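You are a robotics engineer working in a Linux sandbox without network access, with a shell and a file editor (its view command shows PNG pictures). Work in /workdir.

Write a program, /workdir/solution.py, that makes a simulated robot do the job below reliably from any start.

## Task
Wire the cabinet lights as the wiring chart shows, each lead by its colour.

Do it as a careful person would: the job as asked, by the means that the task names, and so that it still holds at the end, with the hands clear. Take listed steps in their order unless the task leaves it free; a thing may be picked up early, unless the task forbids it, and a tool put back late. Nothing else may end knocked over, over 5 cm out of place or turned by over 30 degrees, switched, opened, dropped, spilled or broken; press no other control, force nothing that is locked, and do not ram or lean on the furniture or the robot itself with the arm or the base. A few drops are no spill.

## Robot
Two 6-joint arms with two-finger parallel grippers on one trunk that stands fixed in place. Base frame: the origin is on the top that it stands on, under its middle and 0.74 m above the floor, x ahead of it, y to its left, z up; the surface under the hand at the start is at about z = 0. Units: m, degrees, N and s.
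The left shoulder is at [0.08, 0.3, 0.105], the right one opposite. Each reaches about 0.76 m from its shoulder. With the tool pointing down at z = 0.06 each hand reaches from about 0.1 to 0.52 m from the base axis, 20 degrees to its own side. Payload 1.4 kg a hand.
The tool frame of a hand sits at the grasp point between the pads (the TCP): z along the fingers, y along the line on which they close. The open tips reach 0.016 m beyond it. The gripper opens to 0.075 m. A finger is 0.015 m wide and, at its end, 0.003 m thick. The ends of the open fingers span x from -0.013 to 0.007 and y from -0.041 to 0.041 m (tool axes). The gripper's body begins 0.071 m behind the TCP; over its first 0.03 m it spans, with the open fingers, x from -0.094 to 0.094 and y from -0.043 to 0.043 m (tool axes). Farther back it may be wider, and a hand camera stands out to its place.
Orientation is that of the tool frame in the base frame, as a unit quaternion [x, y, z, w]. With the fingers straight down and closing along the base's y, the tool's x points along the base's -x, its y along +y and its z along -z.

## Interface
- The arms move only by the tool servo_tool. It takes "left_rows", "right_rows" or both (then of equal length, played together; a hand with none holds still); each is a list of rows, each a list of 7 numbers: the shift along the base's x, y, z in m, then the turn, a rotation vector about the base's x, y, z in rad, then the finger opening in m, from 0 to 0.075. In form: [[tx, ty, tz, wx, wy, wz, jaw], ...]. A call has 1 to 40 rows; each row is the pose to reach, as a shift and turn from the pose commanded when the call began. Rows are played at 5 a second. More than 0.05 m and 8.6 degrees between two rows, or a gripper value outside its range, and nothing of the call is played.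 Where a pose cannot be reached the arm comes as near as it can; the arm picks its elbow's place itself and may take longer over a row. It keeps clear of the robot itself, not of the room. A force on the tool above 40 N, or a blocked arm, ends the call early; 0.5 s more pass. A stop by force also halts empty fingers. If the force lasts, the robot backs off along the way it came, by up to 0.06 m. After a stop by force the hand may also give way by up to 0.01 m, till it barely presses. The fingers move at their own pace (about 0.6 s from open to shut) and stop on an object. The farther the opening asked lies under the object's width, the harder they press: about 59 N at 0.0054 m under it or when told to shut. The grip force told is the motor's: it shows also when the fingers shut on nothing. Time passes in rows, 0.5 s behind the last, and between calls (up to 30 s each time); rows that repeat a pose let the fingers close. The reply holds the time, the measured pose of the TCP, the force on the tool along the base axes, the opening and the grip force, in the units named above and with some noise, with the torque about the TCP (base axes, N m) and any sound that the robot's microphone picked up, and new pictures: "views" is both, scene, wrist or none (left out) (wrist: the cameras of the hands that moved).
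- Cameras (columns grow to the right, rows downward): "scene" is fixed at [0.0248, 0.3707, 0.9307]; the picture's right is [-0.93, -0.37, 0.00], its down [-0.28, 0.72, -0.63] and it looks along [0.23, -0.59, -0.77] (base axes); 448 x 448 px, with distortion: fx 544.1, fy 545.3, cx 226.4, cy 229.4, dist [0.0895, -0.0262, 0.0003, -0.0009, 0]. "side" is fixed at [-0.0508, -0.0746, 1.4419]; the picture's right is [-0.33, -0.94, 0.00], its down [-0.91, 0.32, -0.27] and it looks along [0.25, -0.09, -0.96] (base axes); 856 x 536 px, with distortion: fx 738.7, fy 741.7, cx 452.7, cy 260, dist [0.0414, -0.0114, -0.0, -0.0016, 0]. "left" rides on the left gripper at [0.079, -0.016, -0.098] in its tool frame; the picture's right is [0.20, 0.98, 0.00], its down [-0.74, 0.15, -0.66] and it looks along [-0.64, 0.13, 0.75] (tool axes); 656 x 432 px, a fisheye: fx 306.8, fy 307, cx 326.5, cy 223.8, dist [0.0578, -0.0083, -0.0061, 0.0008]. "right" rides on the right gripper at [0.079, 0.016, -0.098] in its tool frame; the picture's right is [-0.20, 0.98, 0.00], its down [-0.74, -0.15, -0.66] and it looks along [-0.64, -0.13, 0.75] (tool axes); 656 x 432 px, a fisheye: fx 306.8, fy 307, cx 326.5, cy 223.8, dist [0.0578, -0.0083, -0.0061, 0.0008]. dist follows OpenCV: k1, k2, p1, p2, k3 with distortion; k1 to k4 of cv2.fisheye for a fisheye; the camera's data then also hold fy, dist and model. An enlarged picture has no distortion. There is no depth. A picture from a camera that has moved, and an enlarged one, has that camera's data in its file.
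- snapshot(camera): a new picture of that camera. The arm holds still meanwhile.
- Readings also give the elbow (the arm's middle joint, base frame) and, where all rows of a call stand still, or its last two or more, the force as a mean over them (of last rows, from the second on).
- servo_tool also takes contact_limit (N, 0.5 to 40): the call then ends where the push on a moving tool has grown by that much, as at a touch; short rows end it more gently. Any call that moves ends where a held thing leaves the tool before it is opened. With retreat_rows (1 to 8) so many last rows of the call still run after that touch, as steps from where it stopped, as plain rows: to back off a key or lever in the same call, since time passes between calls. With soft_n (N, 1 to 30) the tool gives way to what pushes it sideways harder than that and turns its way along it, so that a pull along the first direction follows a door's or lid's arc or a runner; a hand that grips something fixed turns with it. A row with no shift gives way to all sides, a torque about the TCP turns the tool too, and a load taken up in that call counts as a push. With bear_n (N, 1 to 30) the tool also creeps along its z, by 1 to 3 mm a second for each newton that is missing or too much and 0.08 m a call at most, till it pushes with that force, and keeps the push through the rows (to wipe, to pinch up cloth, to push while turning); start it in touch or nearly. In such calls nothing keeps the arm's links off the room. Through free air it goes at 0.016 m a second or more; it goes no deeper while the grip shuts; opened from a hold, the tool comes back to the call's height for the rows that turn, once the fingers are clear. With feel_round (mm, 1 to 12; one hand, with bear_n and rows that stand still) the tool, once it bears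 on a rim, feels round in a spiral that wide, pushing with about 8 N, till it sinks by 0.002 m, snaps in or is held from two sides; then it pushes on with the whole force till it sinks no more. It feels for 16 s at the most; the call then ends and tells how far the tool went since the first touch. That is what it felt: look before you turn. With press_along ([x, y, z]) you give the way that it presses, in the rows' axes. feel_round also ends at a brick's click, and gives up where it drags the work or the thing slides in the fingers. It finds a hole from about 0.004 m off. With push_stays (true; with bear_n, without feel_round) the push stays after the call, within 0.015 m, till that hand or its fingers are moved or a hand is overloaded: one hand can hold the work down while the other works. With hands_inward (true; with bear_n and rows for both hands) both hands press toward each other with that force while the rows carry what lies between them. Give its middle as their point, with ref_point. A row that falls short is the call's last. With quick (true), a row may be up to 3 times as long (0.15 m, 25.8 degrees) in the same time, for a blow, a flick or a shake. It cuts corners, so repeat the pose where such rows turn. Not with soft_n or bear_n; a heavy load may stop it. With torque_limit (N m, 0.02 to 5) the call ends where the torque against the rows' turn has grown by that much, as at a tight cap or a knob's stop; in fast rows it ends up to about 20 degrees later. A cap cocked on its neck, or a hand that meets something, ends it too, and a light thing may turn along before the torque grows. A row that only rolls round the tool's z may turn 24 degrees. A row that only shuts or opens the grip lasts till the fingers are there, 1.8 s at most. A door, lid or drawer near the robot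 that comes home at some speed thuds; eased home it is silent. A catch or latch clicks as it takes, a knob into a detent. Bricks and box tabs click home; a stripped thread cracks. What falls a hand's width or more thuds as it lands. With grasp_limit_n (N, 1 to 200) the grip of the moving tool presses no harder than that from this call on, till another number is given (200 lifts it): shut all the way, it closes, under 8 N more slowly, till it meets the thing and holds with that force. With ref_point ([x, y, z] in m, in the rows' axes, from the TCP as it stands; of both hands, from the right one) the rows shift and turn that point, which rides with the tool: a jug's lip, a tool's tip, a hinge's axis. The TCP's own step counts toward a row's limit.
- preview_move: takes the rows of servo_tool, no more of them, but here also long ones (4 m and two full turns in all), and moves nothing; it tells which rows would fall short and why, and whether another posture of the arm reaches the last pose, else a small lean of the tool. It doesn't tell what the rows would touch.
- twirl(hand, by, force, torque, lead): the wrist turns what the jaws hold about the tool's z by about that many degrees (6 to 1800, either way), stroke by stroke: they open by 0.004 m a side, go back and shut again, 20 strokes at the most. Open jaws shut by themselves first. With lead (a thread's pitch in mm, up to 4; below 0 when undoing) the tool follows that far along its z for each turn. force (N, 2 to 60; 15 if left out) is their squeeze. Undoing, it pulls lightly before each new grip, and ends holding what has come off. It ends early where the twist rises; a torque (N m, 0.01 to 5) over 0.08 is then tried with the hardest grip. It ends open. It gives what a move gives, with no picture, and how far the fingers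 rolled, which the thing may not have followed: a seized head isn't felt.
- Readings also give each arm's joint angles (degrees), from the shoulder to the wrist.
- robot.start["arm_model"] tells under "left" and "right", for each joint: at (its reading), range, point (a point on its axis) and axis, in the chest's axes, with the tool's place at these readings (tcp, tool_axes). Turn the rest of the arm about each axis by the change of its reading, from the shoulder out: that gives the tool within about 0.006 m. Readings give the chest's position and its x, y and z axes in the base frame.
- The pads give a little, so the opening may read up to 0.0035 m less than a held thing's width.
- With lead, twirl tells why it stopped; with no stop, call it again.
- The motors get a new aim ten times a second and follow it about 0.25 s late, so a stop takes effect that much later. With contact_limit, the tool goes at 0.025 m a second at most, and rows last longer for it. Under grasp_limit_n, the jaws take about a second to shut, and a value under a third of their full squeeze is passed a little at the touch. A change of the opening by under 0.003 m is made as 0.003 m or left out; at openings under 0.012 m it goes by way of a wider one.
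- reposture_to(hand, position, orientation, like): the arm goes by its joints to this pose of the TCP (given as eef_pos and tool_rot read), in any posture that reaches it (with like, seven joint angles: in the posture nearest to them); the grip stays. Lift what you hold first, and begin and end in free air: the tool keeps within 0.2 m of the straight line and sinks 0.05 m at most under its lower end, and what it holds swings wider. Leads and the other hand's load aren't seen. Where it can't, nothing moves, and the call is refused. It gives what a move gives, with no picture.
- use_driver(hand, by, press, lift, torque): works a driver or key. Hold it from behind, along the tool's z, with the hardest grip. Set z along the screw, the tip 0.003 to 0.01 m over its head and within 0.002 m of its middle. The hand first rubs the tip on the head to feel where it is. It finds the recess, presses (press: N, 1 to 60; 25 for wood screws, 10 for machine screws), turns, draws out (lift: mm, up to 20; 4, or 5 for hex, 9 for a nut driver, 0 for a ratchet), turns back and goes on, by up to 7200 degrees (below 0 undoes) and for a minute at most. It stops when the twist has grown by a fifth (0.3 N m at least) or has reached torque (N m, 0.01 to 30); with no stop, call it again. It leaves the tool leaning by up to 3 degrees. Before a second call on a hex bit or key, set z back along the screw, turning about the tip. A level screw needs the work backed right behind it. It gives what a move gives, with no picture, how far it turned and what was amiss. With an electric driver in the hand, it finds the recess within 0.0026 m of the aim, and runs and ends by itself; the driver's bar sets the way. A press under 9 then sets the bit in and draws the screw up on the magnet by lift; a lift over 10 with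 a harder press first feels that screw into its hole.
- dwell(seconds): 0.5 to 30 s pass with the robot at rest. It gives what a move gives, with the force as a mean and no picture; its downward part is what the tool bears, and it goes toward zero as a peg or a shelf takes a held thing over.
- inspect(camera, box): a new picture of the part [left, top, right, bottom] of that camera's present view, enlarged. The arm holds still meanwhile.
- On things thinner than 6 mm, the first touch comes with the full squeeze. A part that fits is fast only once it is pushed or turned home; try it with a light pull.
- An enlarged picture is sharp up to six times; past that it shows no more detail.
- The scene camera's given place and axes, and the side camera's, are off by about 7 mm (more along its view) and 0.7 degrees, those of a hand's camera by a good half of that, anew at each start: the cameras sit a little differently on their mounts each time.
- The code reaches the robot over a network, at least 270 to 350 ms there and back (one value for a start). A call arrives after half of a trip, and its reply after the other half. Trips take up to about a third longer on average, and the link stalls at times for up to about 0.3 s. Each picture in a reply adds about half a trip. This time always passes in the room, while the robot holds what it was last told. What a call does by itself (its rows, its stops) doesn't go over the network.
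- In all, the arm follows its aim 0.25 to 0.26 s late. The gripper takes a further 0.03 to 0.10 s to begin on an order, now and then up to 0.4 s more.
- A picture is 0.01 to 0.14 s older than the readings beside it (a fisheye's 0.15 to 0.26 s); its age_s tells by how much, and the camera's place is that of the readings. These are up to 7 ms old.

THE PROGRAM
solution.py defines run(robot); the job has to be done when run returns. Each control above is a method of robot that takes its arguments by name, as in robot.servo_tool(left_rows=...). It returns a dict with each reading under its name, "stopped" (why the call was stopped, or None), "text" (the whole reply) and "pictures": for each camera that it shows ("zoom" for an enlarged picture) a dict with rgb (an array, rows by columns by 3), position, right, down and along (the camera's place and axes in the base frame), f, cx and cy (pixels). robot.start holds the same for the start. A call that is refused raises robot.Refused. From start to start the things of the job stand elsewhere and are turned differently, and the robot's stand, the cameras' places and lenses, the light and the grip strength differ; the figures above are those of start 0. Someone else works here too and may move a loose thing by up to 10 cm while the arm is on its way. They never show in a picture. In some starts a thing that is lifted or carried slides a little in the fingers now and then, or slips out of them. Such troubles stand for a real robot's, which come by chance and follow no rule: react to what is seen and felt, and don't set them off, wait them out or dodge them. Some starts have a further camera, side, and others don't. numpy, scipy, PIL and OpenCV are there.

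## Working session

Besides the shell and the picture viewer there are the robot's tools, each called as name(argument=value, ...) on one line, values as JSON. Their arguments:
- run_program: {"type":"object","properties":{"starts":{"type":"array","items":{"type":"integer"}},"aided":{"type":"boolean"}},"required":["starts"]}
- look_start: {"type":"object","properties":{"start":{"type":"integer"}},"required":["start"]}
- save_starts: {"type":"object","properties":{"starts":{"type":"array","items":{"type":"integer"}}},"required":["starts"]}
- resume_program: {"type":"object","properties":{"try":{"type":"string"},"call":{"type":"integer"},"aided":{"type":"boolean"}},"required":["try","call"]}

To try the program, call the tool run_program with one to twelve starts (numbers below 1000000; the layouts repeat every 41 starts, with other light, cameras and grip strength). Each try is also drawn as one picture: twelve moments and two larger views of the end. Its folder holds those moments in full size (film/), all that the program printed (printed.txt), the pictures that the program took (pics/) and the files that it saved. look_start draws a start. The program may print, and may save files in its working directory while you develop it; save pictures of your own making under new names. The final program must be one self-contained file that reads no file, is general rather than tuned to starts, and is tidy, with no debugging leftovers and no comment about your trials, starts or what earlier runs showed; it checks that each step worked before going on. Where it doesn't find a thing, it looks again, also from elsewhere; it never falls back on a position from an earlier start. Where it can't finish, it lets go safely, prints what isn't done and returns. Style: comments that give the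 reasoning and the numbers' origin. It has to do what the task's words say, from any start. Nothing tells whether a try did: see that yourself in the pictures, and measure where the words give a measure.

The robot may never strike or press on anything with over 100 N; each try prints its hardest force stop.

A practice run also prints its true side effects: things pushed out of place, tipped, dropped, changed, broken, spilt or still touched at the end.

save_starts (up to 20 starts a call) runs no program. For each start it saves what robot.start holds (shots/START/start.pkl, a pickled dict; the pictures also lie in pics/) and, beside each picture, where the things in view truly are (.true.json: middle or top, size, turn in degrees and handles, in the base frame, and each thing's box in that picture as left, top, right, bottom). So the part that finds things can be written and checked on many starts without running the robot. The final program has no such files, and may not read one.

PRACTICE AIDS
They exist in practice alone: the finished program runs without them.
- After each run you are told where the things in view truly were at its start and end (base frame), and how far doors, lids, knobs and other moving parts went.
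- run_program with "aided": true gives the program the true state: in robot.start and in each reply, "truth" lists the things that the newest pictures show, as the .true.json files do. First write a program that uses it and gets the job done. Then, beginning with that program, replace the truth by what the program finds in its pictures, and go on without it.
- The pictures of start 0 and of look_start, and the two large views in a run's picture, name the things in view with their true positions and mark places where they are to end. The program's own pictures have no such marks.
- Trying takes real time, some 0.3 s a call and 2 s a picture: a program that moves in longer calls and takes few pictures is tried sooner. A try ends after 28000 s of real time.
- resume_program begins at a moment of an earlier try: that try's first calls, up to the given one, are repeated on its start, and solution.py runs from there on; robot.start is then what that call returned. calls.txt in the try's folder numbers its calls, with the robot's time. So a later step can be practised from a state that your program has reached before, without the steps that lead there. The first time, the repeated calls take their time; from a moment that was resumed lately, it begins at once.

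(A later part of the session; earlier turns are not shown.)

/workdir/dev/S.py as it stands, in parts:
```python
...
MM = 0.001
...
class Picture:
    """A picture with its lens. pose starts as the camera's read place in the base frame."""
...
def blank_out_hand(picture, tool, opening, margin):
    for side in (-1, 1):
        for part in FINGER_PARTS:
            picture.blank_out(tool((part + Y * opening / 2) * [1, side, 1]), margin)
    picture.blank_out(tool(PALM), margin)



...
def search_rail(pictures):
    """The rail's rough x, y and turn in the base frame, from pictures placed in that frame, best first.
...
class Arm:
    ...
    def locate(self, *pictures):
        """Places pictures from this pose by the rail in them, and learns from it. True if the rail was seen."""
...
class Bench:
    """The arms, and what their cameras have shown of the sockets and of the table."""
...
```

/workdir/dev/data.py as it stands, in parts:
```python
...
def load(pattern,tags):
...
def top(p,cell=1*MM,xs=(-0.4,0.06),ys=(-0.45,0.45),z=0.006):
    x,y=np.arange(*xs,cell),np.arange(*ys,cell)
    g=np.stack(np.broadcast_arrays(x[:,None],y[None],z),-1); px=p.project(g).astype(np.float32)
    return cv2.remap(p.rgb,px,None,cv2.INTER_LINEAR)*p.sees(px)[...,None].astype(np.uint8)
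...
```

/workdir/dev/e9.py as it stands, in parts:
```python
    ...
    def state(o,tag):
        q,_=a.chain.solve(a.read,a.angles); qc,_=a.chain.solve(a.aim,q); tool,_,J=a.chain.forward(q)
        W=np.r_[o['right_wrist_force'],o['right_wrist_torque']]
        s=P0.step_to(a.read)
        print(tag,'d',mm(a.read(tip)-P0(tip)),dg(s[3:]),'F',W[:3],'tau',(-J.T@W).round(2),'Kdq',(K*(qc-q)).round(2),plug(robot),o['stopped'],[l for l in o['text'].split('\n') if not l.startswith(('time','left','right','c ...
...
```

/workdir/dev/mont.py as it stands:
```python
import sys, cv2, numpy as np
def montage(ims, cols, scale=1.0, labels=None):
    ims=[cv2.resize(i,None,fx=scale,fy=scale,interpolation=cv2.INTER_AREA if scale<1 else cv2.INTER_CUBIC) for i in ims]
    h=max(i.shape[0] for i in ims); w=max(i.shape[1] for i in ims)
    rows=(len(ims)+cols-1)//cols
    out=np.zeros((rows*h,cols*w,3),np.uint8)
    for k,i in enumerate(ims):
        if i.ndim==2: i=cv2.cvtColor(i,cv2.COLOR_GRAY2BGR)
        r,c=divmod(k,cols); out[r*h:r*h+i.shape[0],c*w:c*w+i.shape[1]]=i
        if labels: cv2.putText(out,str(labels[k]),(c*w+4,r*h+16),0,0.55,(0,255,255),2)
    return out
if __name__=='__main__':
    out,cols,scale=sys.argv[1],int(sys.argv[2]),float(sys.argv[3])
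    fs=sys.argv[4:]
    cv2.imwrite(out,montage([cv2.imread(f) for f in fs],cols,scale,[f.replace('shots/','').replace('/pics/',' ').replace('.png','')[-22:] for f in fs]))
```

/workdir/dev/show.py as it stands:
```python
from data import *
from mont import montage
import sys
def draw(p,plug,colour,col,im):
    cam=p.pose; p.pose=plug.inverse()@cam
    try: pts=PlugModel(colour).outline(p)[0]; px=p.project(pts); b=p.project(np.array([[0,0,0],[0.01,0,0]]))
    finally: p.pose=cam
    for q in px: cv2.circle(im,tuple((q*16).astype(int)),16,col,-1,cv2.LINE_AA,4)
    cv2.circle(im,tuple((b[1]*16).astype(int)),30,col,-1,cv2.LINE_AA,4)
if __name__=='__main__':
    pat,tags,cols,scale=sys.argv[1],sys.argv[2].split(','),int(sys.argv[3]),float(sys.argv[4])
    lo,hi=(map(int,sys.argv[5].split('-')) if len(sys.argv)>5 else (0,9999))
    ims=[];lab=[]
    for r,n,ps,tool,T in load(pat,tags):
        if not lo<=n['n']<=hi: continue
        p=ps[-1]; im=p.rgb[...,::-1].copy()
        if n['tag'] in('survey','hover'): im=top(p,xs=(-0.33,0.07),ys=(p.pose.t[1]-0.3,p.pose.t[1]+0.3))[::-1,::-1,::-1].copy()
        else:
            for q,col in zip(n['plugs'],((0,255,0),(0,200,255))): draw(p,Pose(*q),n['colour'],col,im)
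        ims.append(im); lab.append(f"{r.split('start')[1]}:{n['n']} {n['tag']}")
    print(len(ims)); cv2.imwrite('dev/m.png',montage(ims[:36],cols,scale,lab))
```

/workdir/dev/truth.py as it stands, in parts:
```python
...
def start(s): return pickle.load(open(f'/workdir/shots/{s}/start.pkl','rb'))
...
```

```bash
cd /workdir && cat dev/data.py dev/t32.py dev/t46.py; ls shots/34 shots/34/pics; python - <<'E'
import json
t=json.load(open('shots/34/pics/000_scene.true.json')) if True else None
print(json.dumps(t)[:3000])
E
```

```text
from S import *
import pickle,glob
np.set_printoptions(suppress=True,linewidth=200,precision=2)
def load(pattern,tags):
    for r in sorted(glob.glob('/workdir/runs/'+pattern)):
        try: N=pickle.load(open(r+'/notes.pkl','rb'))
        except FileNotFoundError: continue
        L=pickle.load(open(r+'/log.pkl','rb'))
        for n in N:
            if n['tag'] not in tags: continue
            ps=[Picture(list(L[n['n']+i][2]['pictures'].values())[0]) for i in range(n['k'])]
            tool=Pose(*n['tool'])
            for p in ps: p.pose=Pose(*n['cam']); blank_out_hand(p,tool,n['opening'],0.02)
            rail=Pose([*n['state'][:2],0],rot(Z*n['state'][2]))
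            T=[]
            for t in n['truth'] or []:
                if 'plug' in t['name']:
                    R=rot(Z*((t['yaw']+90)*DEG-n['state'][2])); T.append((t['name'].split()[0],Pose(rail.inverse()(t['centre'])+13*MM*R@X,R)))
            yield r.split('/')[-1],n,ps,tool,T
def top(p,cell=1*MM,xs=(-0.4,0.06),ys=(-0.45,0.45),z=0.006):
    x,y=np.arange(*xs,cell),np.arange(*ys,cell)
    g=np.stack(np.broadcast_arrays(x[:,None],y[None],z),-1); px=p.project(g).astype(np.float32)
    return cv2.remap(p.rgb,px,None,cv2.INTER_LINEAR)*p.sees(px)[...,None].astype(np.uint8)
def cached(pattern,tags):
    for f in sorted(glob.glob('/workdir/dev/cache/'+pattern+'.pkl')):
        for d in pickle.load(open(f,'rb')):
            if d['tag'] not in tags: continue
            R=d['pose'][1]
            p=Picture(dict(rgb=d['rgb'],position=d['pose'][0],right=R[:,0],down=R[:,1],along=R[:,2],f=d['f'][0],fy=d['f'][1],cx=d['centre'][0],cy=d['centre'][1],model='fisheye',dist=d['dist']))
            p.usable=d['usable'].copy()
            for s in d['done']: p.blank_out(seated(s)(PLUG_SHAPE[::2]),0.01)
            yield d,p
from data import *
from mont import montage
from show import draw
import sys
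# python dev/t32.py cols size run:lo-hi ...   every picture of the notes in these ranges
cols,size=int(sys.argv[1]),int(sys.argv[2]); ims=[];lab=[]
for a in sys.argv[3:]:
    run,rng=a.split(':')[:2]; tags=a.split(':')[2].split(',') if a.count(':')>1 else ['hover','low','held','near','check','survey','pinch']
    lo,hi=map(int,rng.split('-'))
    for r,n,ps,tool,T in load(run,tags):
        if not lo<=n['n']<=hi: continue
        p=ps[0 if 'wide' in tags else -1]; im=p.rgb[...,::-1].copy()
        if p.fisheye and n['tag']=='hover':
            c=p.project(Pose(*n['plugs'][0])(PLUG_MIDDLE)); x0,y0=np.clip(c-80,0,[656-160,432-160]).astype(int)
            im=cv2.resize(im[y0:y0+160,x0:x0+160],None,fx=3,fy=3,interpolation=cv2.INTER_CUBIC); p.centre=(p.centre-[x0,y0]+0.5)*3-0.5; p.f=p.f*3; p.usable=cv2.resize(p.usable[y0:y0+160,x0:x0+160],None,fx=3,fy=3,interpolation=0)
        if n['tag'] in('survey','pinch') or (n['tag']=='check' and 'wide' in sys.argv[0:1]+tags): im=top(p,xs=(-0.33,0.07),ys=(p.pose.t[1]-0.25,p.pose.t[1]+0.25))[::-1,::-1,::-1].copy()
        else:
            for q,col in zip(n['plugs'],((0,255,0),(0,200,255))): draw(p,Pose(*q),n['colour'] if n['colour'] else 'red',col,im)
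        s=size/max(im.shape[:2]); im=cv2.resize(im,None,fx=s,fy=s,interpolation=cv2.INTER_AREA)
        c=np.zeros((size,size,3),np.uint8); c[:im.shape[0],:im.shape[1]]=im[:size,:size]
        ims.append(c); lab.append(f"{r.split('start')[1]}:{n['n']} {n['tag']}")
print(len(ims)); cv2.imwrite('dev/m.png',montage(ims[:30],cols,1,lab))
import sys,pickle,glob,io,contextlib
sys.path.insert(0,'/workdir'); import solution as S, numpy as np, time
np.set_printoptions(suppress=True,linewidth=200,precision=2)
class Dead:
    class Refused(Exception): pass
for r in sorted(glob.glob('/workdir/runs/'+sys.argv[1])):
    run=r.split('/')[-1]
    robot=S.Replay(Dead,run,40); job=S.Job(robot)
    with contextlib.redirect_stdout(io.StringIO()): job.bench.prepare()
    print(run,robot.n,{c:[S.mm(p.pose.t[:2]).round().astype(int).tolist() for p in job.bench.loose(c)] for c in S.COLOURS})
    t=time.time(); c=job.next_lead()
    for b,s in job.in_the_way(c)[:1]: print('  ->',c,'move',b.colour,S.mm(b.pose.t[:2]),[(S.mm(p.t[:2]).round().tolist(),round(S.heading_of(p)/S.DEG)) for p in job.places(b,s,c)[:2]],round(time.time()-t,1))
shots/34:
pics
start.pkl

shots/34/pics:
000_left.json
000_left.png
000_left.true.json
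000_right.json
000_right.png
000_right.true.json
000_scene.json
000_scene.png
000_scene.true.json
000_side.json
000_side.png
000_side.true.json
{"time_s": 0.0, "things": [{"name": "grey lead", "centre": [0.203, -0.247, 0.002], "corners": [[0.24, -0.16, 0.006], [0.146, -0.252, 0.002], [0.192, -0.305, 0.002], [0.298, -0.24, 0.006]], "top_z": 0.006, "box": [205, 251, 277, 294]}, {"name": "grey plug", "centre": [0.257, -0.147, 0.006], "size": [0.012, 0.012, 0.046], "yaw": -55.0, "tilt": 90, "foot_top_z": [0.0, 0.013], "box": [183, 289, 207, 295]}, {"name": "grey plug", "centre": [0.315, -0.228, 0.006], "size": [0.012, 0.012, 0.046], "yaw": -55.0, "tilt": 90, "foot_top_z": [0.0, 0.013], "box": [183, 249, 205, 255]}, {"name": "black lead", "centre": [0.23, 0.037, 0.002], "corners": [[0.299, 0.101, 0.006], [0.176, 0.056, 0.002], [0.188, -0.006, 0.002], [0.318, 0.003, 0.006]], "top_z": 0.006, "box": [89, 334, 183, 405]}, {"name": "black plug", "centre": [0.32, 0.105, 0.006], "size": [0.012, 0.012, 0.046], "yaw": -79.0, "tilt": 90, "foot_top_z": [0.0, 0.013], "box": [66, 372, 91, 385]}, {"name": "black plug", "centre": [0.339, 0.007, 0.006], "size": [0.012, 0.012, 0.046], "yaw": -79.0, "tilt": 90, "foot_top_z": [0.0, 0.013], "box": [97, 326, 121, 337]}, {"name": "white lead", "centre": [0.231, -0.529, 0.002], "corners": [[0.191, -0.49, 0.002], [0.174, -0.551, 0.002], [0.301, -0.593, 0.006], [0.319, -0.495, 0.006]], "top_z": 0.006, "box": [259, 157, 322, 202]}, {"name": "white plug", "centre": [0.339, -0.498, 0.006], "size": [0.012, 0.012, 0.046], "yaw": -100.0, "tilt": 90, "foot_top_z": [0.0, 0.013], "box": [245, 169, 260, 179]}, {"name": "white plug", "centre": [0.322, -0.597, 0.006], "size": [0.012, 0.012, 0.046], "yaw": -100.0, "tilt": 90, "foot_top_z": [0.0, 0.013], "box": [272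, 149, 287, 159]}, {"name": "red lead", "centre": [0.169, -0.357, 0.002], "corners": [[0.127, -0.314, 0.002], [0.119, -0.387, 0.002], [0.243, -0.413, 0.006], [0.254, -0.317, 0.006]], "top_z": 0.006, "box": [243, 212, 306, 266]}, {"name": "red plug", "centre": [0.275, -0.317, 0.006], "size": [0.012, 0.012, 0.046], "yaw": -90.0, "tilt": 90, "foot_top_z": [0.0, 0.012], "box": [225, 228, 243, 238]}, {"name": "red plug", "centre": [0.264, -0.416, 0.006], "size": [0.012, 0.012, 0.046], "yaw": -97.0, "tilt": 90, "foot_top_z": [0.0, 0.012], "box": [254, 202, 271, 213]}, {"name": "pine offcut", "centre": [0.61, 0.18, 0.01], "size": [0.42, 0.09, 0.019], "yaw": -92.0, "tilt": 0, "foot_top_z": [0.0, 0.019], "box": [-4, 244, 37, 303]}]}
```

View /workdir/runs/022_start34/film.png

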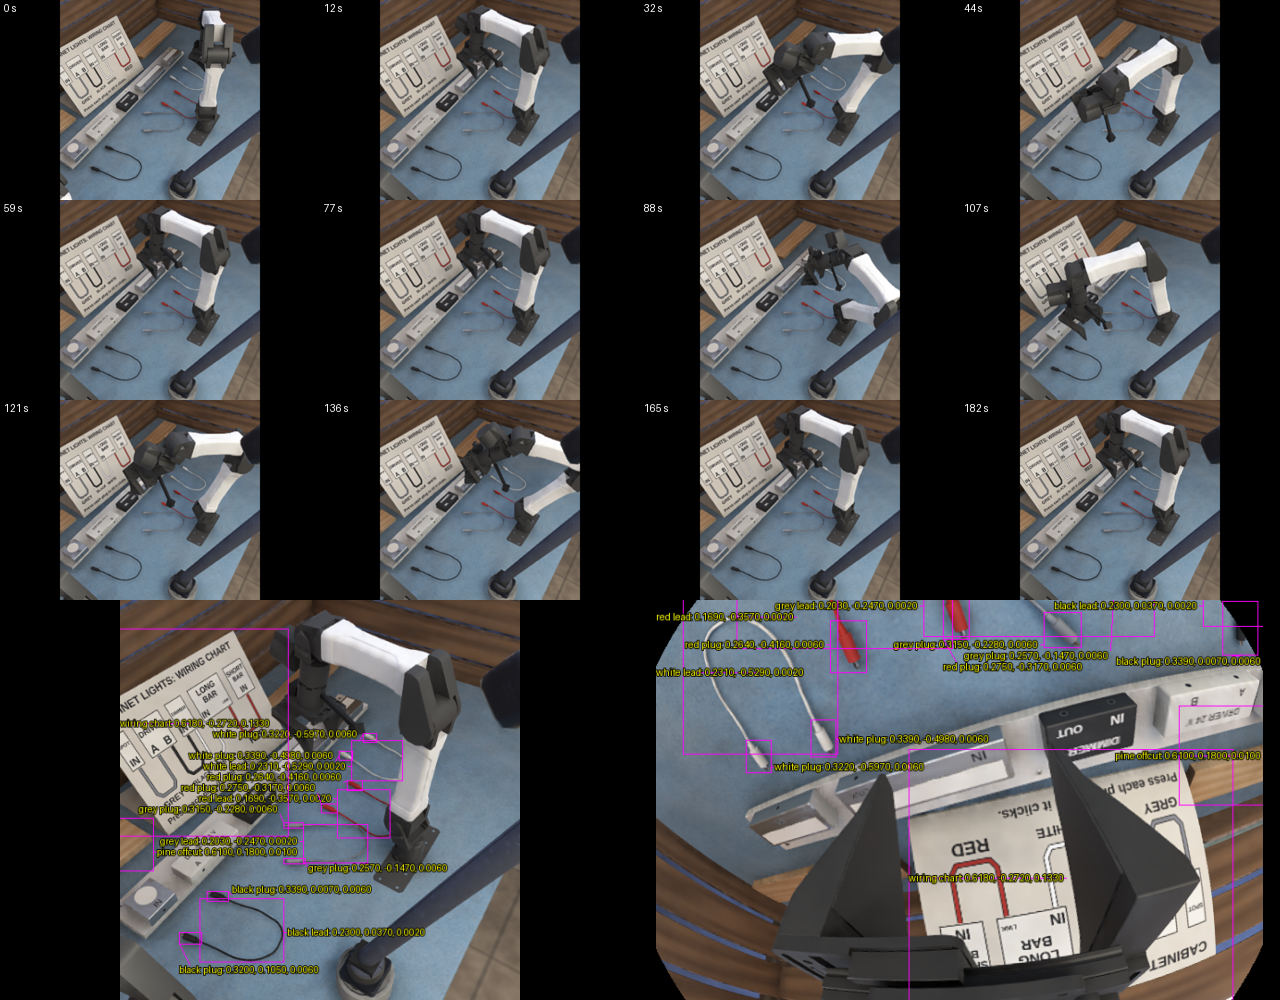

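```bash
cd /workdir && cat dev/build.sh dev/S.py; cat > dev/t48.py <<'E'
from data import *
import sys,json,io,contextlib
# find_rail offline on the saved starts
class R:
    class Refused(Exception): pass
    n=0
ims=[]
for s in map(int,sys.argv[1:]):
    r=R(); r.start=pickle.load(open(f'/workdir/shots/{s}/start.pkl','rb'))
    b=Bench(r); ps=[]
    for arm in b.arms:
        p=Picture(r.start['pictures'][arm.hand]); blank_out_hand(p,arm.read,arm.opening,0.04); ps.append(p)
    pl=search_rail(ps)
    ims.append(np.maximum(*[top(p,cell=2*MM,xs=(0,0.8),ys=(-0.8,0.8),z=0.03) for p in ps])[::-1,::-1,::-1])
    print(s,np.array(pl[:4]).round(3).tolist())
    b.calibration.state[:3]=pl[0]
    for arm,p in zip(b.arms,ps):
        p.n=0; print(arm.locate(p),b.calibration.state[:3])
cv2.imwrite('/workdir/dev/m.png',np.concatenate(ims))
E
cd dev && python t48.py 34 7
```

```text
#!/bin/bash
cd /workdir; cat parts/p*.py > dev/S.py; cat dev/S.py dev/dbg.py "$@" > solution.py
"""Wire the cabinet lights: plug each lead into the sockets that the chart gives."""
from collections import Counter, namedtuple
from contextlib import contextmanager, suppress
from itertools import islice, product

import cv2
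import numpy as np
from scipy.ndimage import map_coordinates, minimum_filter1d, uniform_filter1d
from scipy.spatial.transform import Rotation

MM = 0.001
DEG = np.pi / 180
X, Y, Z = np.eye(3)
HANDS = ("left", "right")


# ---------------------------------------------------------------------------
# Poses and cameras
# ---------------------------------------------------------------------------

def rot(vector):
    return cv2.Rodrigues(np.asarray(vector, float))[0]


def rotvec(matrix):
    return Rotation.from_matrix(matrix).as_rotvec()


def unit(v):
    return v / np.maximum(np.linalg.norm(v, axis=-1, keepdims=True), 1e-12)


def dot(a, b):
    return (a * b).sum(-1)


def wrap(angle):
    return (angle + np.pi) % (2 * np.pi) - np.pi


def filled(corners, count):
    """So many points on the line from each of these corners to each other one."""
    share = np.linspace(0, 1, count)[:, None, None, None]
    return (corners[:, None] * share + corners[None] * (1 - share)).reshape(-1, 3)


class Pose:
    """A place t and axes R (as columns)."""

    def __init__(self, t, R):
        self.t, self.R = np.asarray(t, float), np.asarray(R, float)

    def __matmul__(self, other):
        return Pose(self.t + self.R @ other.t, self.R @ other.R)

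    def __call__(self, points):
        return np.asarray(points, float) @ self.R.T + self.t

    def inverse(self):
        return Pose(-self.R.T @ self.t, self.R.T)

    def moved(self, step, pivot=None):
        """Shifted by step[:3] and turned by step[3:] about the pivot."""
        pivot = self.t if pivot is None else pivot
        turn = rot(step[3:])
        return Pose(pivot + turn @ (self.t - pivot) + step[:3], turn @ self.R)

    def shifted(self, shift):
        return Pose(self.t + shift, self.R)

    def step_to(self, other):
        return np.r_[other.t - self.t, rotvec(other.R @ self.R.T)]


def tool_axes(heading, lean):
    """Fingers down, leaning forward by lean, with the hand's camera looking along heading."""
    return rot(Z * heading) @ rot(-Y * lean) @ np.diag([-1.0, 1.0, -1.0])


def heading_of(pose):
    """Where a hand or a plug faces: at right angles to its y axis."""
    return np.arctan2(-pose.R[0, 1], pose.R[1, 1])


class Picture:
    """A picture with its lens. pose starts as the camera's read place in the base frame."""

    def __init__(self, data):
        self.rgb = data["rgb"]
        axes = np.array([data["right"], data["down"], data["along"]], float).T
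        self.pose = Pose(data["position"], Rotation.from_matrix(axes).as_matrix())
        self.f = np.array([data["f"], data.get("fy", data["f"])], float)
        self.centre = np.array([data["cx"], data["cy"]], float)
        self.fisheye = data.get("model") == "fisheye"
        self.dist = np.array(data["dist"], float) if self.fisheye else None
        # Logarithms make edges independent of exposure; blue against red tells the mat from all else.
        log = np.log(cv2.GaussianBlur(self.rgb.astype(np.float32), (0, 0), 0.7) + 12)
        self.light, self.blue = log.mean(2), log[..., 2] - log[..., 0]
        self.usable = np.zeros(self.rgb.shape[:2], np.uint8)
        self.usable[4:-4, 4:-4] = 1
        if self.fisheye:  # its image circle ends 1.14 f from the middle
            v, u = np.indices(self.usable.shape)
            self.usable[np.hypot(u - self.centre[0], v - self.centre[1]) > 1.11 * self.f[0]] = 0

    def _bend(self, angle):
        k, a2 = self.dist, angle * angle
        return 1 + a2 * (k[0] + a2 * (k[1] + a2 * (k[2] + a2 * k[3])))

    def project(self, points):
        p = (np.asarray(points, float) - self.pose.t) @ self.pose.R
        if self.fisheye:
            r = np.hypot(p[..., 0], p[..., 1]) + 1e-12
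            angle = np.minimum(np.arctan2(r, p[..., 2]), 1.5)
            return p[..., :2] * (angle * self._bend(angle) / r)[..., None] * self.f + self.centre
        return p[..., :2] / np.maximum(p[..., 2:], 1e-3) * self.f + self.centre

    def sees(self, pixels):
        return sample(self.usable, pixels, order=0) > 0

    def blank_out(self, corners, margin):
        """Marks the convex solid with these corners as unusable, and margin (rad) round it."""
        hull = cv2.convexHull(np.clip(self.project(filled(corners, 5)), -4000, 4000).astype(np.int32))
        cv2.fillConvexPoly(self.usable, hull, 0)
        cv2.polylines(self.usable, [hull], True, 0, int(2 * margin * self.f[0]) + 1)


def sample(image, pixels, order=1):
    return map_coordinates(image, [pixels[..., 1], pixels[..., 0]], order=order, mode="constant")


def normals(picture, points, along, outward):
    """Pixels of outline points, and there the unit directions along and out of the outline."""
    pixels = picture.project(points)
    tangent = unit(picture.project(points + 1e-4 * along) - pixels)
    normal = tangent[..., ::-1] * [1, -1]
    side = np.sign(dot(picture.project(points + 1e-4 * outward) - pixels, normal))
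    return pixels, tangent, normal * side[..., None]


def slopes(image, pixels, tangent, normal, offsets):
    """The image's rise over 1.5 px across an outline, at these offsets from it."""
    across = np.r_[offsets[0] - 0.75 + 0.5 * np.arange(len(offsets) + 3)]
    line = pixels[:, None] + across[None, :, None] * normal[:, None]
    profile = sum(sample(image, line + k * tangent[:, None]) for k in (-1, 0, 1)) / 3
    return profile[:, 3:] - profile[:, :-3]


def peaks(response, offsets):
    """Per row, the offset and the height of the highest true peak."""
    inner = response[:, 1:-1]
    inner = np.where((inner >= response[:, :-2]) & (inner >= response[:, 2:]), inner, 0)
    row, column = np.arange(len(response)), inner.argmax(1) + 1
    before, height, after = (response[row, column + k] for k in (-1, 0, 1))
    shift = 0.25 * (before - after) / np.minimum(before - 2 * height + after, -1e-9)
    return offsets[column] + np.clip(shift, -0.25, 0.25), inner.max(1)


# ---------------------------------------------------------------------------
# The arms, and where they truly are
# ---------------------------------------------------------------------------

class Chain:
    """One arm's kinematics, from robot.start["arm_model"], in the base frame."""

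    JOINTS = [0, 1, 3, 4, 5, 6]  # the third of the seven listed joints is fixed

    def __init__(self, start, hand):
        model = start["arm_model"][hand]
        chest = Pose(start["chest position"], np.array(start["chest axes"]).T)
        self.rest = np.array(model["at"])[self.JOINTS] * DEG
        self.low, self.high = np.array(model["range"])[self.JOINTS].T * DEG
        self.points = chest(np.array(model["point"])[self.JOINTS])
        self.axes = unit(np.array(model["axis"])[self.JOINTS] @ chest.R.T)
        self.tool = chest @ Pose(model["tcp"], Rotation.from_matrix(np.array(model["tool_axes"]).T).as_matrix())

    def forward(self, angles):
        """The tool's pose, the joints' places, and the tool's shift and turn per joint angle."""
        link, points, axes = Pose(np.zeros(3), np.eye(3)), [], []
        for point, axis, turn in zip(self.points, self.axes, angles - self.rest):
            points.append(link(point))
            axes.append(link.R @ axis)
            R = rot(axis * turn)
            link = link @ Pose(point - R @ point, R)
        tool, points, axes = link @ self.tool, np.array(points), np.array(axes)
        return tool, points, np.r_[np.cross(axes, tool.t - points).T, axes.T]

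    def solve(self, pose, angles=None, spare=0.0):
        """Joint angles for a pose, that far from their stops, and whether they reach it."""
        angles = self.rest if angles is None else angles
        weight = np.array([1, 1, 1, 0.2, 0.2, 0.2])  # a radian counts as a hand's length
        for _ in range(40):
            tool, _, jacobian = self.forward(angles)
            miss, jacobian = weight * tool.step_to(pose), weight[:, None] * jacobian
            if np.linalg.norm(miss) < 0.3 * MM:
                return angles, True
            step = np.linalg.solve(jacobian.T @ jacobian + 1e-4 * np.eye(6), jacobian.T @ miss)
            angles = np.clip(angles + step * min(1, 0.4 / np.abs(step).max()), self.low + spare, self.high - spare)
        return angles, False

    def weight_torques(self, tool, points, jacobian):
        """Rough gravity torques; the links are taken as about a kilogram each."""
        middles = (points[1] + points[2]) / 2, (points[2] + points[3]) / 2, (points[5] + tool.t) / 2
        torques = np.zeros(6)
        for last, middle in zip((2, 3, 6), middles):
            torques[:last] += dot(jacobian[3:, :last].T, np.cross(middle - points[:last], -11 * Z))
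        return torques


class Calibration:
    """A Kalman filter that turns motor readings into true poses in the rail's frame.

    Its state is the rail's place (x, y, turn) and, for each arm, six joint offsets, six
    joint sags per N m, and the shift and turn of the camera on its mount.
    """

    SPREAD = np.r_[[2 * DEG] * 6, [0.1 * DEG] * 3, [0.8 * DEG] * 3, [3.5 * MM] * 3, [0.4 * DEG] * 3]
    # What no such model foretells, the play of the joints: the scatter of its residuals on the rail.
    PLAY = np.array([0.7 * MM] * 3 + [0.3 * DEG] * 3)

    def __init__(self, start):
        self.chains = {hand: Chain(start, hand) for hand in HANDS}
        self.part = {hand: slice(3 + 18 * i, 21 + 18 * i) for i, hand in enumerate(HANDS)}
        self.mounts = {hand: read_pose(start, hand).inverse() @ Picture(start["pictures"][hand]).pose
                       for hand in HANDS}
        self.state = np.zeros(39)
        self.spread = np.diag(np.r_[20 * MM, 20 * MM, 3 * DEG, self.SPREAD, self.SPREAD] ** 2)

    def rail(self):
        """The rail's frame in the base frame."""
        return Pose([*self.state[:2], 0], rot(Z * self.state[2]))

    def mount(self, hand):
        """The camera in the tool's frame."""
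        return self.mounts[hand].moved(self.state[self.part[hand]][12:])

    def true_pose(self, hand, read, angles):
        """The tool in the rail's frame, and how its camera moves with the filter's state."""
        chain, errors = self.chains[hand], self.state[self.part[hand]]
        ideal, points, jacobian = chain.forward(angles)
        torques = chain.weight_torques(ideal, points, jacobian)
        bent = chain.forward(angles + errors[:6] + errors[6:12] * torques)[0]
        to_rail = self.rail().inverse()
        tool = to_rail @ read.moved(ideal.step_to(bent))

        joints = np.r_[to_rail.R @ jacobian[:3], to_rail.R @ jacobian[3:]]
        lever = -tool.R @ self.mounts[hand].t
        mount = np.block([[tool.R, np.cross(tool.R.T, lever).T], [np.zeros((3, 3)), tool.R]])
        effect = np.zeros((6, 39))
        effect[:3, :2] = -to_rail.R[:, :2]
        effect[:, 2] = np.r_[-np.cross(Z, tool.t), -Z]
        effect[:, self.part[hand]] = np.c_[joints, joints * torques, mount]
        return tool, effect

    def reading_for(self, hand, target, angles=None):
        """The reading that puts the tool truly at target, its joint angles, and whether it is in reach."""
        rail = self.rail()
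        read = goal = rail @ target
        for _ in range(2):
            angles, reached = self.chains[hand].solve(read, angles)
            read = read.moved((rail @ self.true_pose(hand, read, angles)[0]).step_to(goal))
        return read, angles, reached

    def learn(self, effect, prior, found, posterior):
        """Takes in that a quantity with this prior spread turned out to be found +- posterior."""
        gain = self.spread @ effect.T @ np.linalg.inv(prior)
        self.state = self.state + gain @ found
        self.spread = self.spread - gain @ (prior - posterior) @ gain.T

    def learn_fingertips(self, hand, picture, opening):
        """Corrects the camera's place on the hand by where the two fingertips show."""
        picture.pose = self.mount(hand)
        tips = np.array([FINGER_TIP + side * Y * (opening / 2 + FINGER_END) for side in (-1, 1)])
        found = [find_fingertip(picture, tip) for tip in tips]
        if any(pixel is None for pixel in found):
            return False
        expected = picture.project(tips)
        effect = np.zeros((4, 39))
        for k in range(6):
            picture.pose = self.mount(hand).moved(1e-4 * np.eye(6)[k])
            effect[:, self.part[hand].start + 12 + k] = (picture.project(tips) - expected).ravel() / 1e-4
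        noise = (0.002 * picture.f[0]) ** 2 * np.eye(4)  # 0.3 mm at the tips
        known = effect @ self.spread @ effect.T
        miss = (np.array(found) - expected).ravel()
        if miss @ np.linalg.solve(known + noise, miss) > 30:
            return False
        self.learn(effect, known + noise, miss, np.zeros((4, 4)))
        return True


def read_pose(reply, hand):
    return Pose(reply[hand + "_eef_pos"], Rotation.from_quat(reply[hand + "_tool_rot"]).as_matrix())


# The finger, in the tool's frame, as its own camera and the other hand's show it. The near corner
# of its tip is the point that stands out in a picture; its far edge slopes away at 42 degrees.
FINGER_TIP = np.array([7, 0, 16]) * MM
FINGER_END = 2.2 * MM  # from the pad's face to the middle of the rounded end
FINGER_PARTS = [np.array(corners) * MM for corners in (
    [(7, 0, 16), (7, 3.3, 16), (-6, 0, 16), (-6, 3.3, 16), (7, 0, -6), (7, 6.5, -6), (-26, 0, -6)],
    [(7, 0, -6), (7, 6.5, -6), (-26, 0, -6), (7, 0, -75), (7, 26, -50), (7, 26, -75), (-68, 0, -50)])]
PALM = np.array([(x, y, z) for x in (8, 20) for y in (-48, 48) for z in (-64, -125)]) * MM


def find_fingertip(picture, tip):
    """The outermost pixel of the dark finger near where its tip is expected, against a lighter ground."""
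    pixel = picture.project(tip)
    outward = unit(picture.project(tip + MM * Z) - pixel)
    reach = 0.09 * picture.f[0]  # 12 mm at the tips: over three times the mount's error
    v, u = np.indices(picture.light.shape)
    near = np.hypot(u - pixel[0], v - pixel[1]) < reach
    finger, ground = np.percentile(picture.light[near], [4, 70])
    if ground < finger + 0.35:
        return None
    dark = (near & (picture.light < (finger + ground) / 2)
            & (picture.blue < np.percentile(picture.blue[near], 70) - 0.1))
    count, labels, stats, _ = cv2.connectedComponentsWithStats(dark.astype(np.uint8))
    if count < 2:
        return None
    pixels = np.argwhere(labels == 1 + stats[1:, cv2.CC_STAT_AREA].argmax())[:, ::-1]
    height = pixels @ outward
    cap = pixels[height > height.max() - 0.002 * picture.f[0] - 0.5].mean(0)
    cap = cap + outward * (height.max() - cap @ outward)
    return cap if np.linalg.norm(cap - pixel) < 0.85 * reach else None


def blank_out_hand(picture, tool, opening, margin):
< truncated lines 329-1685 >

    def lies_under(self, colour):
        """Whether another loose lead lies across this one, and would be dragged along with it."""
        return any(self.bench.open_sockets(other) for plug in self.bench.loose(colour)
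                   for _, other in plug.view.crossings(colour, plug.view.trace(colour, plug.pose), wary=False))

    def next_lead(self):
        """A lead that is begun is finished; else one on top, with the least in its way. Setbacks pass the turn on."""
        def cost(colour):
            return (5 * len(self.bench.open_sockets(colour)) + len(self.in_the_way(colour)) + 2.2 * self.lies_under(colour)
                    + 1.2 * self.setbacks[colour] - 2.5 * (self.made_way[colour] > 0))

        print("  costs", [(colour, len(self.in_the_way(colour)), self.lies_under(colour)) for colour in COLOURS if self.bench.open_sockets(colour)])  #D
        return min((colour for colour in COLOURS if self.bench.open_sockets(colour)), key=cost)

    def advance(self, colour):
        """One step with a lead: a plug into its socket, or something moved so that this can be done."""
        bench = self.bench
        plugs = bench.find(colour)
        print("plugs", self.robot.n, colour, [(round(p.score, 2), *mm(p.pose.t[:2]).round().tolist(), round(heading_of(p.pose) / DEG)) for p in plugs])  #D
        if not plugs:
            raise Setback(f"no loose {colour} plug is to be seen")
        if self.made_way[colour] < 4:
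            for blocker, _ in self.in_the_way(colour):
                bench.look_at(blocker.pose(PLUG_NECK))
            for blocker, socket in self.in_the_way(colour):
                if blocker.view in bench.views:
                    self.made_way[colour] += 1
                    if self.draw_out(blocker, socket) or self.move_aside(blocker, socket, colour):
                        return
        turns = self.turns(colour, bench.loose(colour, fresh=True))
        for plug, socket in turns:
            if self.draw_out(plug, socket) or bench.tries(plug) < 2 and self.plug_in(plug, socket):
                return
        if not any(self.move_aside(plug, socket) for plug, socket in turns):
            raise Setback(f"no hand reaches a {colour} plug")

    # -- Into the socket ----------------------------------------------------

    def ways_in(self, plug, socket):
        """The arms and grips that reach from where a plug lies into the socket, best first."""
        for lean in LEANS:
            grip = plugging_grip(lean)
            for arm in self.bench.nearest_arms(socket_place(socket)):
                if (arm.reaches(seated(socket, -0.01) @ grip, over_mat(socket, grip) @ grip)
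                        and arm.reaches(plug @ grip, at_height(plug, CARRY_HEIGHT) @ grip)):
                    yield arm, grip

    def tip_covered(self, plug):
        return (any(under_plug(plug(PLUG_SHAPE), socket) for socket in self.bench.filled)
                or self.bench.clutter(plug @ Pose(8 * MM * X, np.eye(3)), PLUG_RADIUS, JAWS[1]) > CLEAN)

    def plug_in(self, sighting, socket):
        """Plugs it in from where it lies and looks whether it sits. False if it cannot be taken for that."""
        bench, plug = self.bench, sighting.pose
        middle = plug @ Pose(PLUG_MIDDLE, np.eye(3))
        if bench.clutter(middle, PLUG_RADIUS, JAWS[0]) > CLEAN:
            bench.look_at(plug(PLUG_NECK))
        jaws = [jaw for jaw in JAWS if bench.clutter(middle, PLUG_RADIUS, jaw) < CLEAN]
        print("  clutter", [round(float(bench.clutter(middle, PLUG_RADIUS, jaw)), 2) for jaw in JAWS])  #D
        for arm, grip in self.ways_in(plug, socket) if jaws else ():
            jaw = next((jaw for jaw in jaws if self.hands.has_room(plug @ grip, jaw)), None)
            if not jaw:
                continue
            bench.use(arm)
            if not arm.stays_clear(at_height(plug, CARRY_HEIGHT) @ grip, plug @ grip):
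                continue
            print("plug in", self.robot.n, sighting.colour, mm(plug.t[:2]), socket, arm.hand, dg(np.arcsin(grip.R[0, 2])), jaw, self.tip_covered(plug))  #D
            with bench.attempt(sighting, None):
                self.hands.plug_in(arm, sighting, grip, jaw, socket, self.tip_covered(plug))
            bench.filled.add(socket)
            self.drawn[sighting.colour] = 0
            if bench.check(socket)[socket] is None:
                raise Setback(f"the {sighting.colour} plug has not stayed in {socket}")
            return True
        return False

    def take_stock(self):
        """Looks at every socket, and pushes home a plug that stands out. True if they all sit."""
        bench, gaps = self.bench, {}
        for colour in dict.fromkeys(bench.wiring.values()):
            gaps.update(bench.check(*bench.sockets_of(colour)))
        # A latched plug measures within 1.5 mm, or 3 mm if its cable pulls; one that is not latched, 2 to 5 mm.
        limit = 1.5 * MM if bench.latched() < len(bench.filled) else 4 * MM
        self.proud = sorted((socket for socket in bench.filled if gaps[socket] > limit), key=gaps.get, reverse=True)
        for socket in self.proud:
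            for arm, grip in self.ways_in(seated(socket, gaps[socket]), socket) if self.pressed[socket] < 2 else ():
                self.pressed[socket] += 1
                bench.use(arm)
                print("press again", self.robot.n, socket, mm(gaps[socket]))  #D
                self.hands.press_again(arm, grip, socket, gaps[socket])
                return self.take_stock()
        bench.sounds["pop"] += bench.latched() - len(bench.filled)  # what is seen settles the count
        return len(bench.filled) == len(SOCKETS)

    # -- Out of the way -----------------------------------------------------

    def holds(self, sighting, frames, first):
        """Ways to take a lead at the frames of its trace from the first on, cleanest and nearest first."""
        bench, found = self.bench, []
        for k in range(first, len(frames) - 1, 2):
            radius = PLUG_RADIUS if k < ON_PLUG else CABLE_RADIUS
            company = bench.company(sighting.colour, frames[k])
            if all(bench.open_sockets(other) for other in company):  # a wired lead must not be caught with it
                found += [(max(bench.clutter(frames[k], radius, jaw), CLEAN / 2) + 0.1 * len(company)
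                           + 0.0025 * (k - first) + 0.01 * (jaw != JAWS[0]), k, jaw) for jaw in JAWS]
        found.sort()
        skip = 2 * max(bench.tries(sighting) - 1, 0) % max(len(found), 1)  # what has failed is not tried alike again
        for _, k, jaw in found[skip:] + found[:skip]:
            for lean, turn, arm in product(np.array([10, 0, 22, -12, 33]) * DEG, (0, np.pi), bench.nearest_arms(frames[k].t)):
                grip = pinching_grip(lean, turn)
                if self.can_stand(arm, frames[k], grip, jaw):
                    yield arm, k, grip, jaw

    def can_stand(self, arm, frame, grip, jaw):
        return self.hands.has_room(frame @ grip, jaw) and arm.reaches(frame @ grip, frame.shifted(CARRY_HEIGHT * Z) @ grip)

    def takes_arm(self, arm, grip, *frames):
        """Clears the way for an arm; whether it can then go down at these frames."""
        self.bench.use(arm)
        return arm.stays_clear(*[frame.shifted(height * Z) @ grip for frame in frames for height in (CARRY_HEIGHT, 0)])

    def draw_out(self, sighting, socket):
        """Pulls a plug out by its cable from under another lead. False if none lies on it, or it cannot be done.

        Lifted as it lies, it would take a loose lead along, or hook a wired one and pull its plugs out.
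        """
        bench, colour, view = self.bench, sighting.colour, sighting.view
        frames = view.trace(colour, sighting.pose)
        crossed = [k for k, other in view.crossings(colour, frames[:40])
                   if (k <= NEAR_PLUG if bench.open_sockets(other) else
                       k < ON_PLUG or self.beyond(sighting.pose(PLUG_MIDDLE), socket, other))]
        if not crossed or self.drawn[colour] >= 3:
            return False
        last = max(crossed)
        length = 5 * MM * last + 0.03  # till the tip is 2 cm past that lead
        print("  crossed", colour, view.crossings(colour, frames), len(frames))  #D
        for arm, k, grip, jaw in self.holds(sighting, frames, max(last + 3, 9)):
            hold = frames[k]
            for bend in np.array([0, 25, -25, 50, -50]) * DEG:
                end = hold @ Pose(rot(Z * bend) @ X * -length, rot(Z * bend))
                if (bench.tether(colour, end.t) < LEAD_LENGTH - 5 * MM * k - 0.02 and self.can_stand(arm, end, grip, JAWS[0])
                        and self.takes_arm(arm, grip, hold, end)):
                    print("draw", self.robot.n, colour, mm(sighting.pose.t[:2]), "crossed", last, "hold", k, jaw, arm.hand, "to", mm(end.t[:2]), dg(bend))  #D
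                    self.drawn[colour] += 1
                    with bench.attempt(sighting, sighting.pose.shifted(end.t - hold.t)):
                        self.hands.pinch(arm, colour, hold, grip, jaw)
                        arm.move(*[frame.shifted(height * MM * Z) @ grip  # just over what else lies there
                                   for frame, height in ((hold, 13), (end, 13), (end, 3))], pace=0.012)
                        self.hands.let_go(arm)
                    return True
        return False

    def places(self, sighting, socket, keep_off):
        """Poses on the table to which a plug can be moved, best first: bare, near, and under no other lead."""
        bench, colour, plug = self.bench, sighting.colour, sighting.pose
        target, mate = socket_place(socket), next(other for other in bench.sockets_of(colour) if other != socket)
        order, partner = np.sign(target[1] - socket_place(mate)[1]), self.partner(sighting)
        loops = [other for other in COLOURS if other == keep_off or not bench.open_sockets(other)]
        room = zone(range(-44, 21, 4), range(-22, 23, 4))
        found = []
        for x in (-0.05, -0.08, -0.11, -0.14, -0.2):
            for y in np.arange(max(min(plug.t[1], target[1]) - 0.18, -0.5), min(max(plug.t[1], target[1]) + 0.18, 0.5), 0.02):
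                sides = [[self.side_of(point, other) for point in [(x, y)] + partner] for other in loops]
                # Not under a loop, nor across it from the other end; and the two ends stay in their order.
                fault = (sum((both[0] == "under") + 0.2 * (set(both) == {"left", "right"}) for both in sides)
                         + 0.3 * any(order * (y - point[1]) < 0.04 for point in partner))
                for heading in np.array([0, -25, 25, -50, 50, -75, 75]) * DEG:
                    place = lying((x, y), heading)
                    if not (overlap(place, plug) and abs(wrap(heading - heading_of(plug))) < 20 * DEG
                            or any(under_plug(place(PLUG_SHAPE), other) for other in bench.filled)
                            or bench.tether(colour, place.t) > LEAD_LENGTH - 0.08):
                        found.append((fault + 2.5 * bench.crowding(colour, place(room)) + 0.06 * abs(heading)
                                      + 0.8 * np.linalg.norm(place.t - plug.t) + 0.6 * np.linalg.norm(place.t - target), place))
        return [place for _, place in sorted(found, key=lambda pair: pair[0])]

    def move_aside(self, sighting, socket, keep_off=None):
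        """Lays a plug where it can be taken for its socket, and off the place of the lead keep_off. False if it cannot."""
        bench, colour, plug = self.bench, sighting.colour, sighting.pose
        places = list(islice((place for place in self.places(sighting, socket, keep_off)[:200]
                              if any(self.ways_in(place, socket))), 25))
        frames, covered = sighting.view.trace(colour, plug), self.tip_covered(plug)
        wired = [k for k, other in sighting.view.crossings(colour, frames, wary=False) if not bench.open_sockets(other)]
        for arm, k, grip, jaw in self.holds(sighting, frames[:min([k for k in wired if k > 3] + [22])], 2):
            hold = frames[k]
            for place in places:
                end = place @ plug.inverse() @ hold
                if not self.can_stand(arm, end, grip, JAWS[0]):
                    continue
                if not self.takes_arm(arm, grip, hold, end):
                    break
                print("aside", self.robot.n, colour, keep_off, mm(plug.t[:2]), "hold", k, jaw, arm.hand, dg(heading_of(grip)), "to", places.index(place), mm(place.t[:2]), dg(heading_of(place)), covered)  #D
                with bench.attempt(sighting, place):
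                    self.hands.pinch(arm, colour, hold, grip, jaw)
                    arm.move(*self.hands.lift(arm, hold, covered or k > 4),
                             *[end.shifted(height * Z) @ grip for height in (CARRY_HEIGHT - PLUG_RADIUS, 3 * MM)], pace=0.025)
                    self.hands.let_go(arm)
                return True
        return False

    # -- The whole ----------------------------------------------------------

    def step(self):
        """Does the next thing. True once every plug is seen to sit."""
        bench, self.colour = self.bench, None
        if not bench.wiring:
            bench.prepare()
        if (len(bench.filled) == len(SOCKETS) or len(bench.filled) != bench.latched()) and self.take_stock():
            return True
        self.colour = self.next_lead()
        self.advance(self.colour)
        return False

    def recover(self):
        """Leaves the hands empty and above everything, as gently as it can be done."""
        self.bench.forget_views()
        for arm in self.bench.working:
            for step in (self.hands.put_down, self.hands.let_go, self.hands.let_go):
                with suppress(Setback):
                    step(arm)
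                    break

    def run(self):
        bench, done = self.bench, False
        for _ in range(self.STEPS):
            try:
                done = self.step()
            except Setback as setback:
                print("SETBACK", self.robot.n, end=" ")  #D
                print(f"Setback: {setback}.")
                self.setbacks[self.colour] += 1
                self.recover()
            if done or not bench.wiring and self.setbacks[None] > 1:
                break
        for arm in bench.working:
            with suppress(Setback):
                bench.park(arm)
        undone = [socket for socket in SOCKETS if socket not in bench.filled or socket in self.proud]
        print("All four leads are wired as the chart shows." if done and not undone else
              f"Not done: {', '.join(undone) or 'the last check'}.")
34 [[0.355, -0.16, -0.105], [0.35, -0.115, -0.157], [0.345, -0.115, -0.209], [0.36, -0.17, -0.052]]
  UNSEEN 0 left 0.32 3.5
False [ 0.35 -0.16 -0.1 ]
True [ 0.37 -0.16 -0.06]
7 [[0.38, -0.25, 0.0], [0.39, -0.255, -0.052], [0.385, -0.255, -0.105], [0.385, -0.255, 0.052]]
True [ 0.38 -0.27 -0.  ]
True [ 0.38 -0.27 -0.01]
```

View /workdir/dev/m.png

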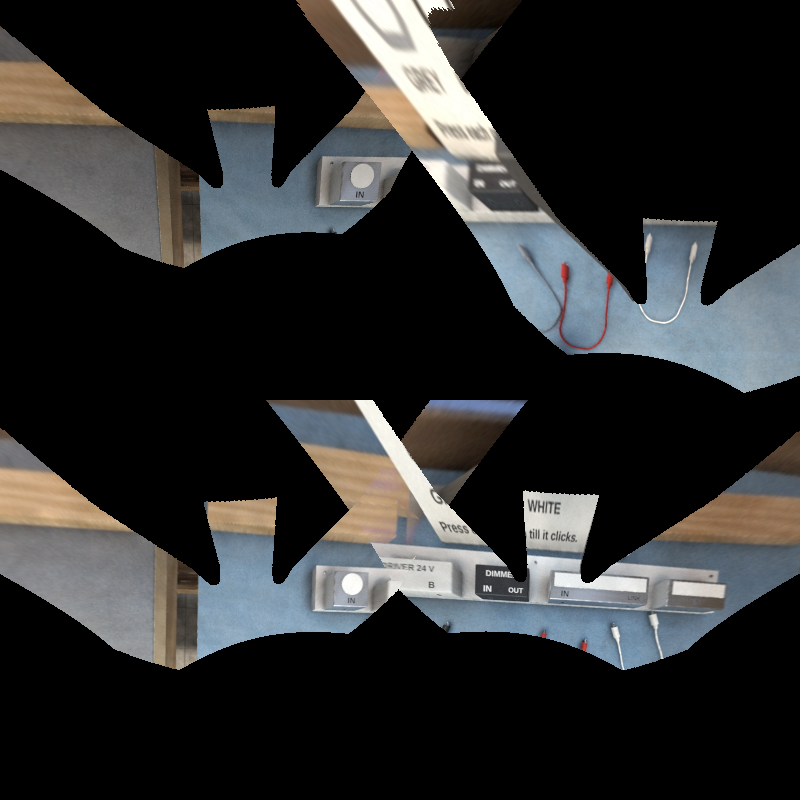

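View /workdir/runs/022_start9/film.png

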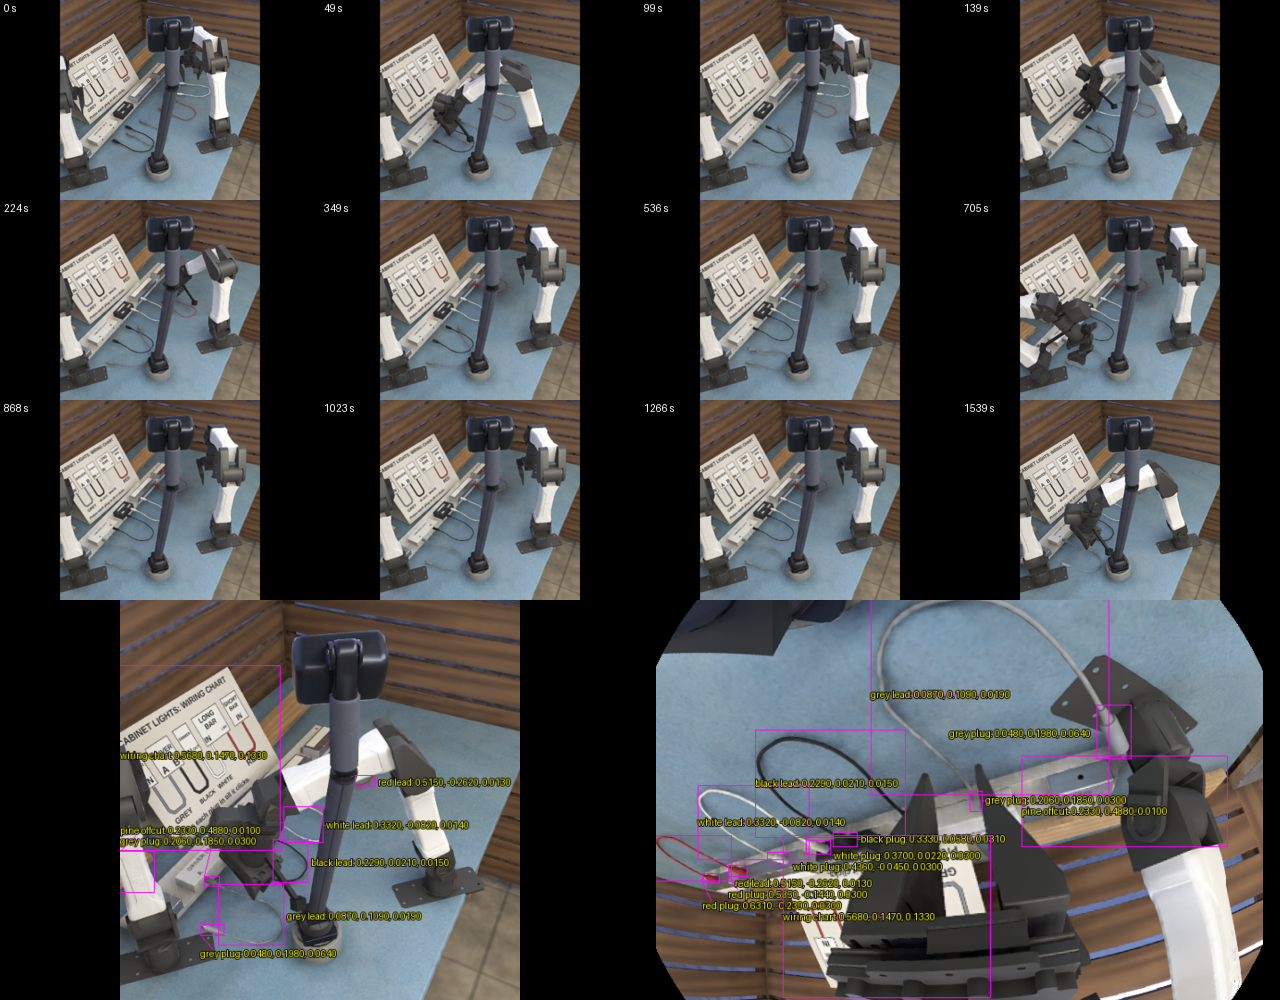

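```bash
cd /workdir && grep -n -E "preview|text" runs/022_start9/out.txt | grep -v "heard" | sed -E 's/ +/ /g' | cut -c1-220 | awk 'NR<8 || NR%40==0' | head -30
```

```text
12: text 30 right hand out of reach, approached as far as the arm can: row 2 (row 2: the arm would meet the robot's body; short by 0.012 m and 0.0 degrees)
14: text 31 right hand out of reach, approached as far as the arm can: row 1 (row 1: the arm would meet the robot's body; short by 0.009 m and 0.0 degrees)
17: text 32 right hand out of reach, approached as far as the arm can: row 2 (row 2: the arm would meet the robot's body; short by 0.007 m and 0.0 degrees)
19: text 33 right hand out of reach, approached as far as the arm can: row 1 (row 1: the arm would meet the robot's body; short by 0.007 m and 0.0 degrees)
111: text 165 right hand out of reach, approached as far as the arm can: row 4 (row 4: the arm can't take that pose from this posture; short by 0.011 m and 0.0 degrees)
140: preview 211 right hand would fall short: row 1 (row 1: the arm would meet the robot's body; short by 0.021 m and 3.0 degrees; no clear posture reaches the last pose from he
141: preview 212 right hand would fall short: row 1 (row 1: the arm would meet the robot's body; short by 0.024 m and 5.0 degrees; no clear posture reaches the last pose from he
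270: preview 410 right hand would fall short: row 1 (row 1: the arm would meet the robot's body; short by 0.061 m and 16.0 degrees; no clear posture reaches the last pose from h
312: preview 486 left hand would fall short: row 1, 2, 3, 4 (row 1: joint 6 at its end (1 is at the shoulder); short by 0.25 m and 95.0 degrees; no clear posture reaches the las
352: preview 554 left hand would fall short: row 1, 2, 3, 4 (row 1: the arm would meet the robot's body; short by 0.064 m and 7.0 degrees; another posture of the arm reaches the
392: preview 627 right hand would fall short: row 1, 2, 3, 4 (row 1: the arm would meet the robot's body; short by 0.018 m and 0.0 degrees; no clear posture reaches the last pos
455: preview 721 right hand would fall short: row 1, 2, 3, 4 (row 1: the arm would meet the robot's body; short by 0.05 m and 30.0 degrees; another posture of the arm reaches th
495: preview 789 right hand would fall short: row 1, 2, 3, 4 (row 1: the arm would meet the robot's body; short by 0.07 m and 4.0 degrees; no clear posture reaches the last pose
535: preview 856 left hand would fall short: row 1, 2, 3, 4 (row 1: the arm would meet the robot's body; short by 0.096 m and 2.0 degrees; no clear posture reaches the last pose
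593: preview 946 left hand would fall short: row 2, 3, 4 (row 2: the arm would meet the robot's body; short by 0.069 m and 0.0 degrees; no clear posture reaches the last pose fr
633: preview 1008 left hand would fall short: row 2, 3, 4 (row 2: the arm would meet the robot's body; short by 0.031 m and 0.0 degrees; no clear posture reaches the last pose fr
703: text 1100 right hand out of reach, approached as far as the arm can: row 5 (row 5: the arm would meet the robot's body; short by 0.003 m and 0.0 degrees)
```

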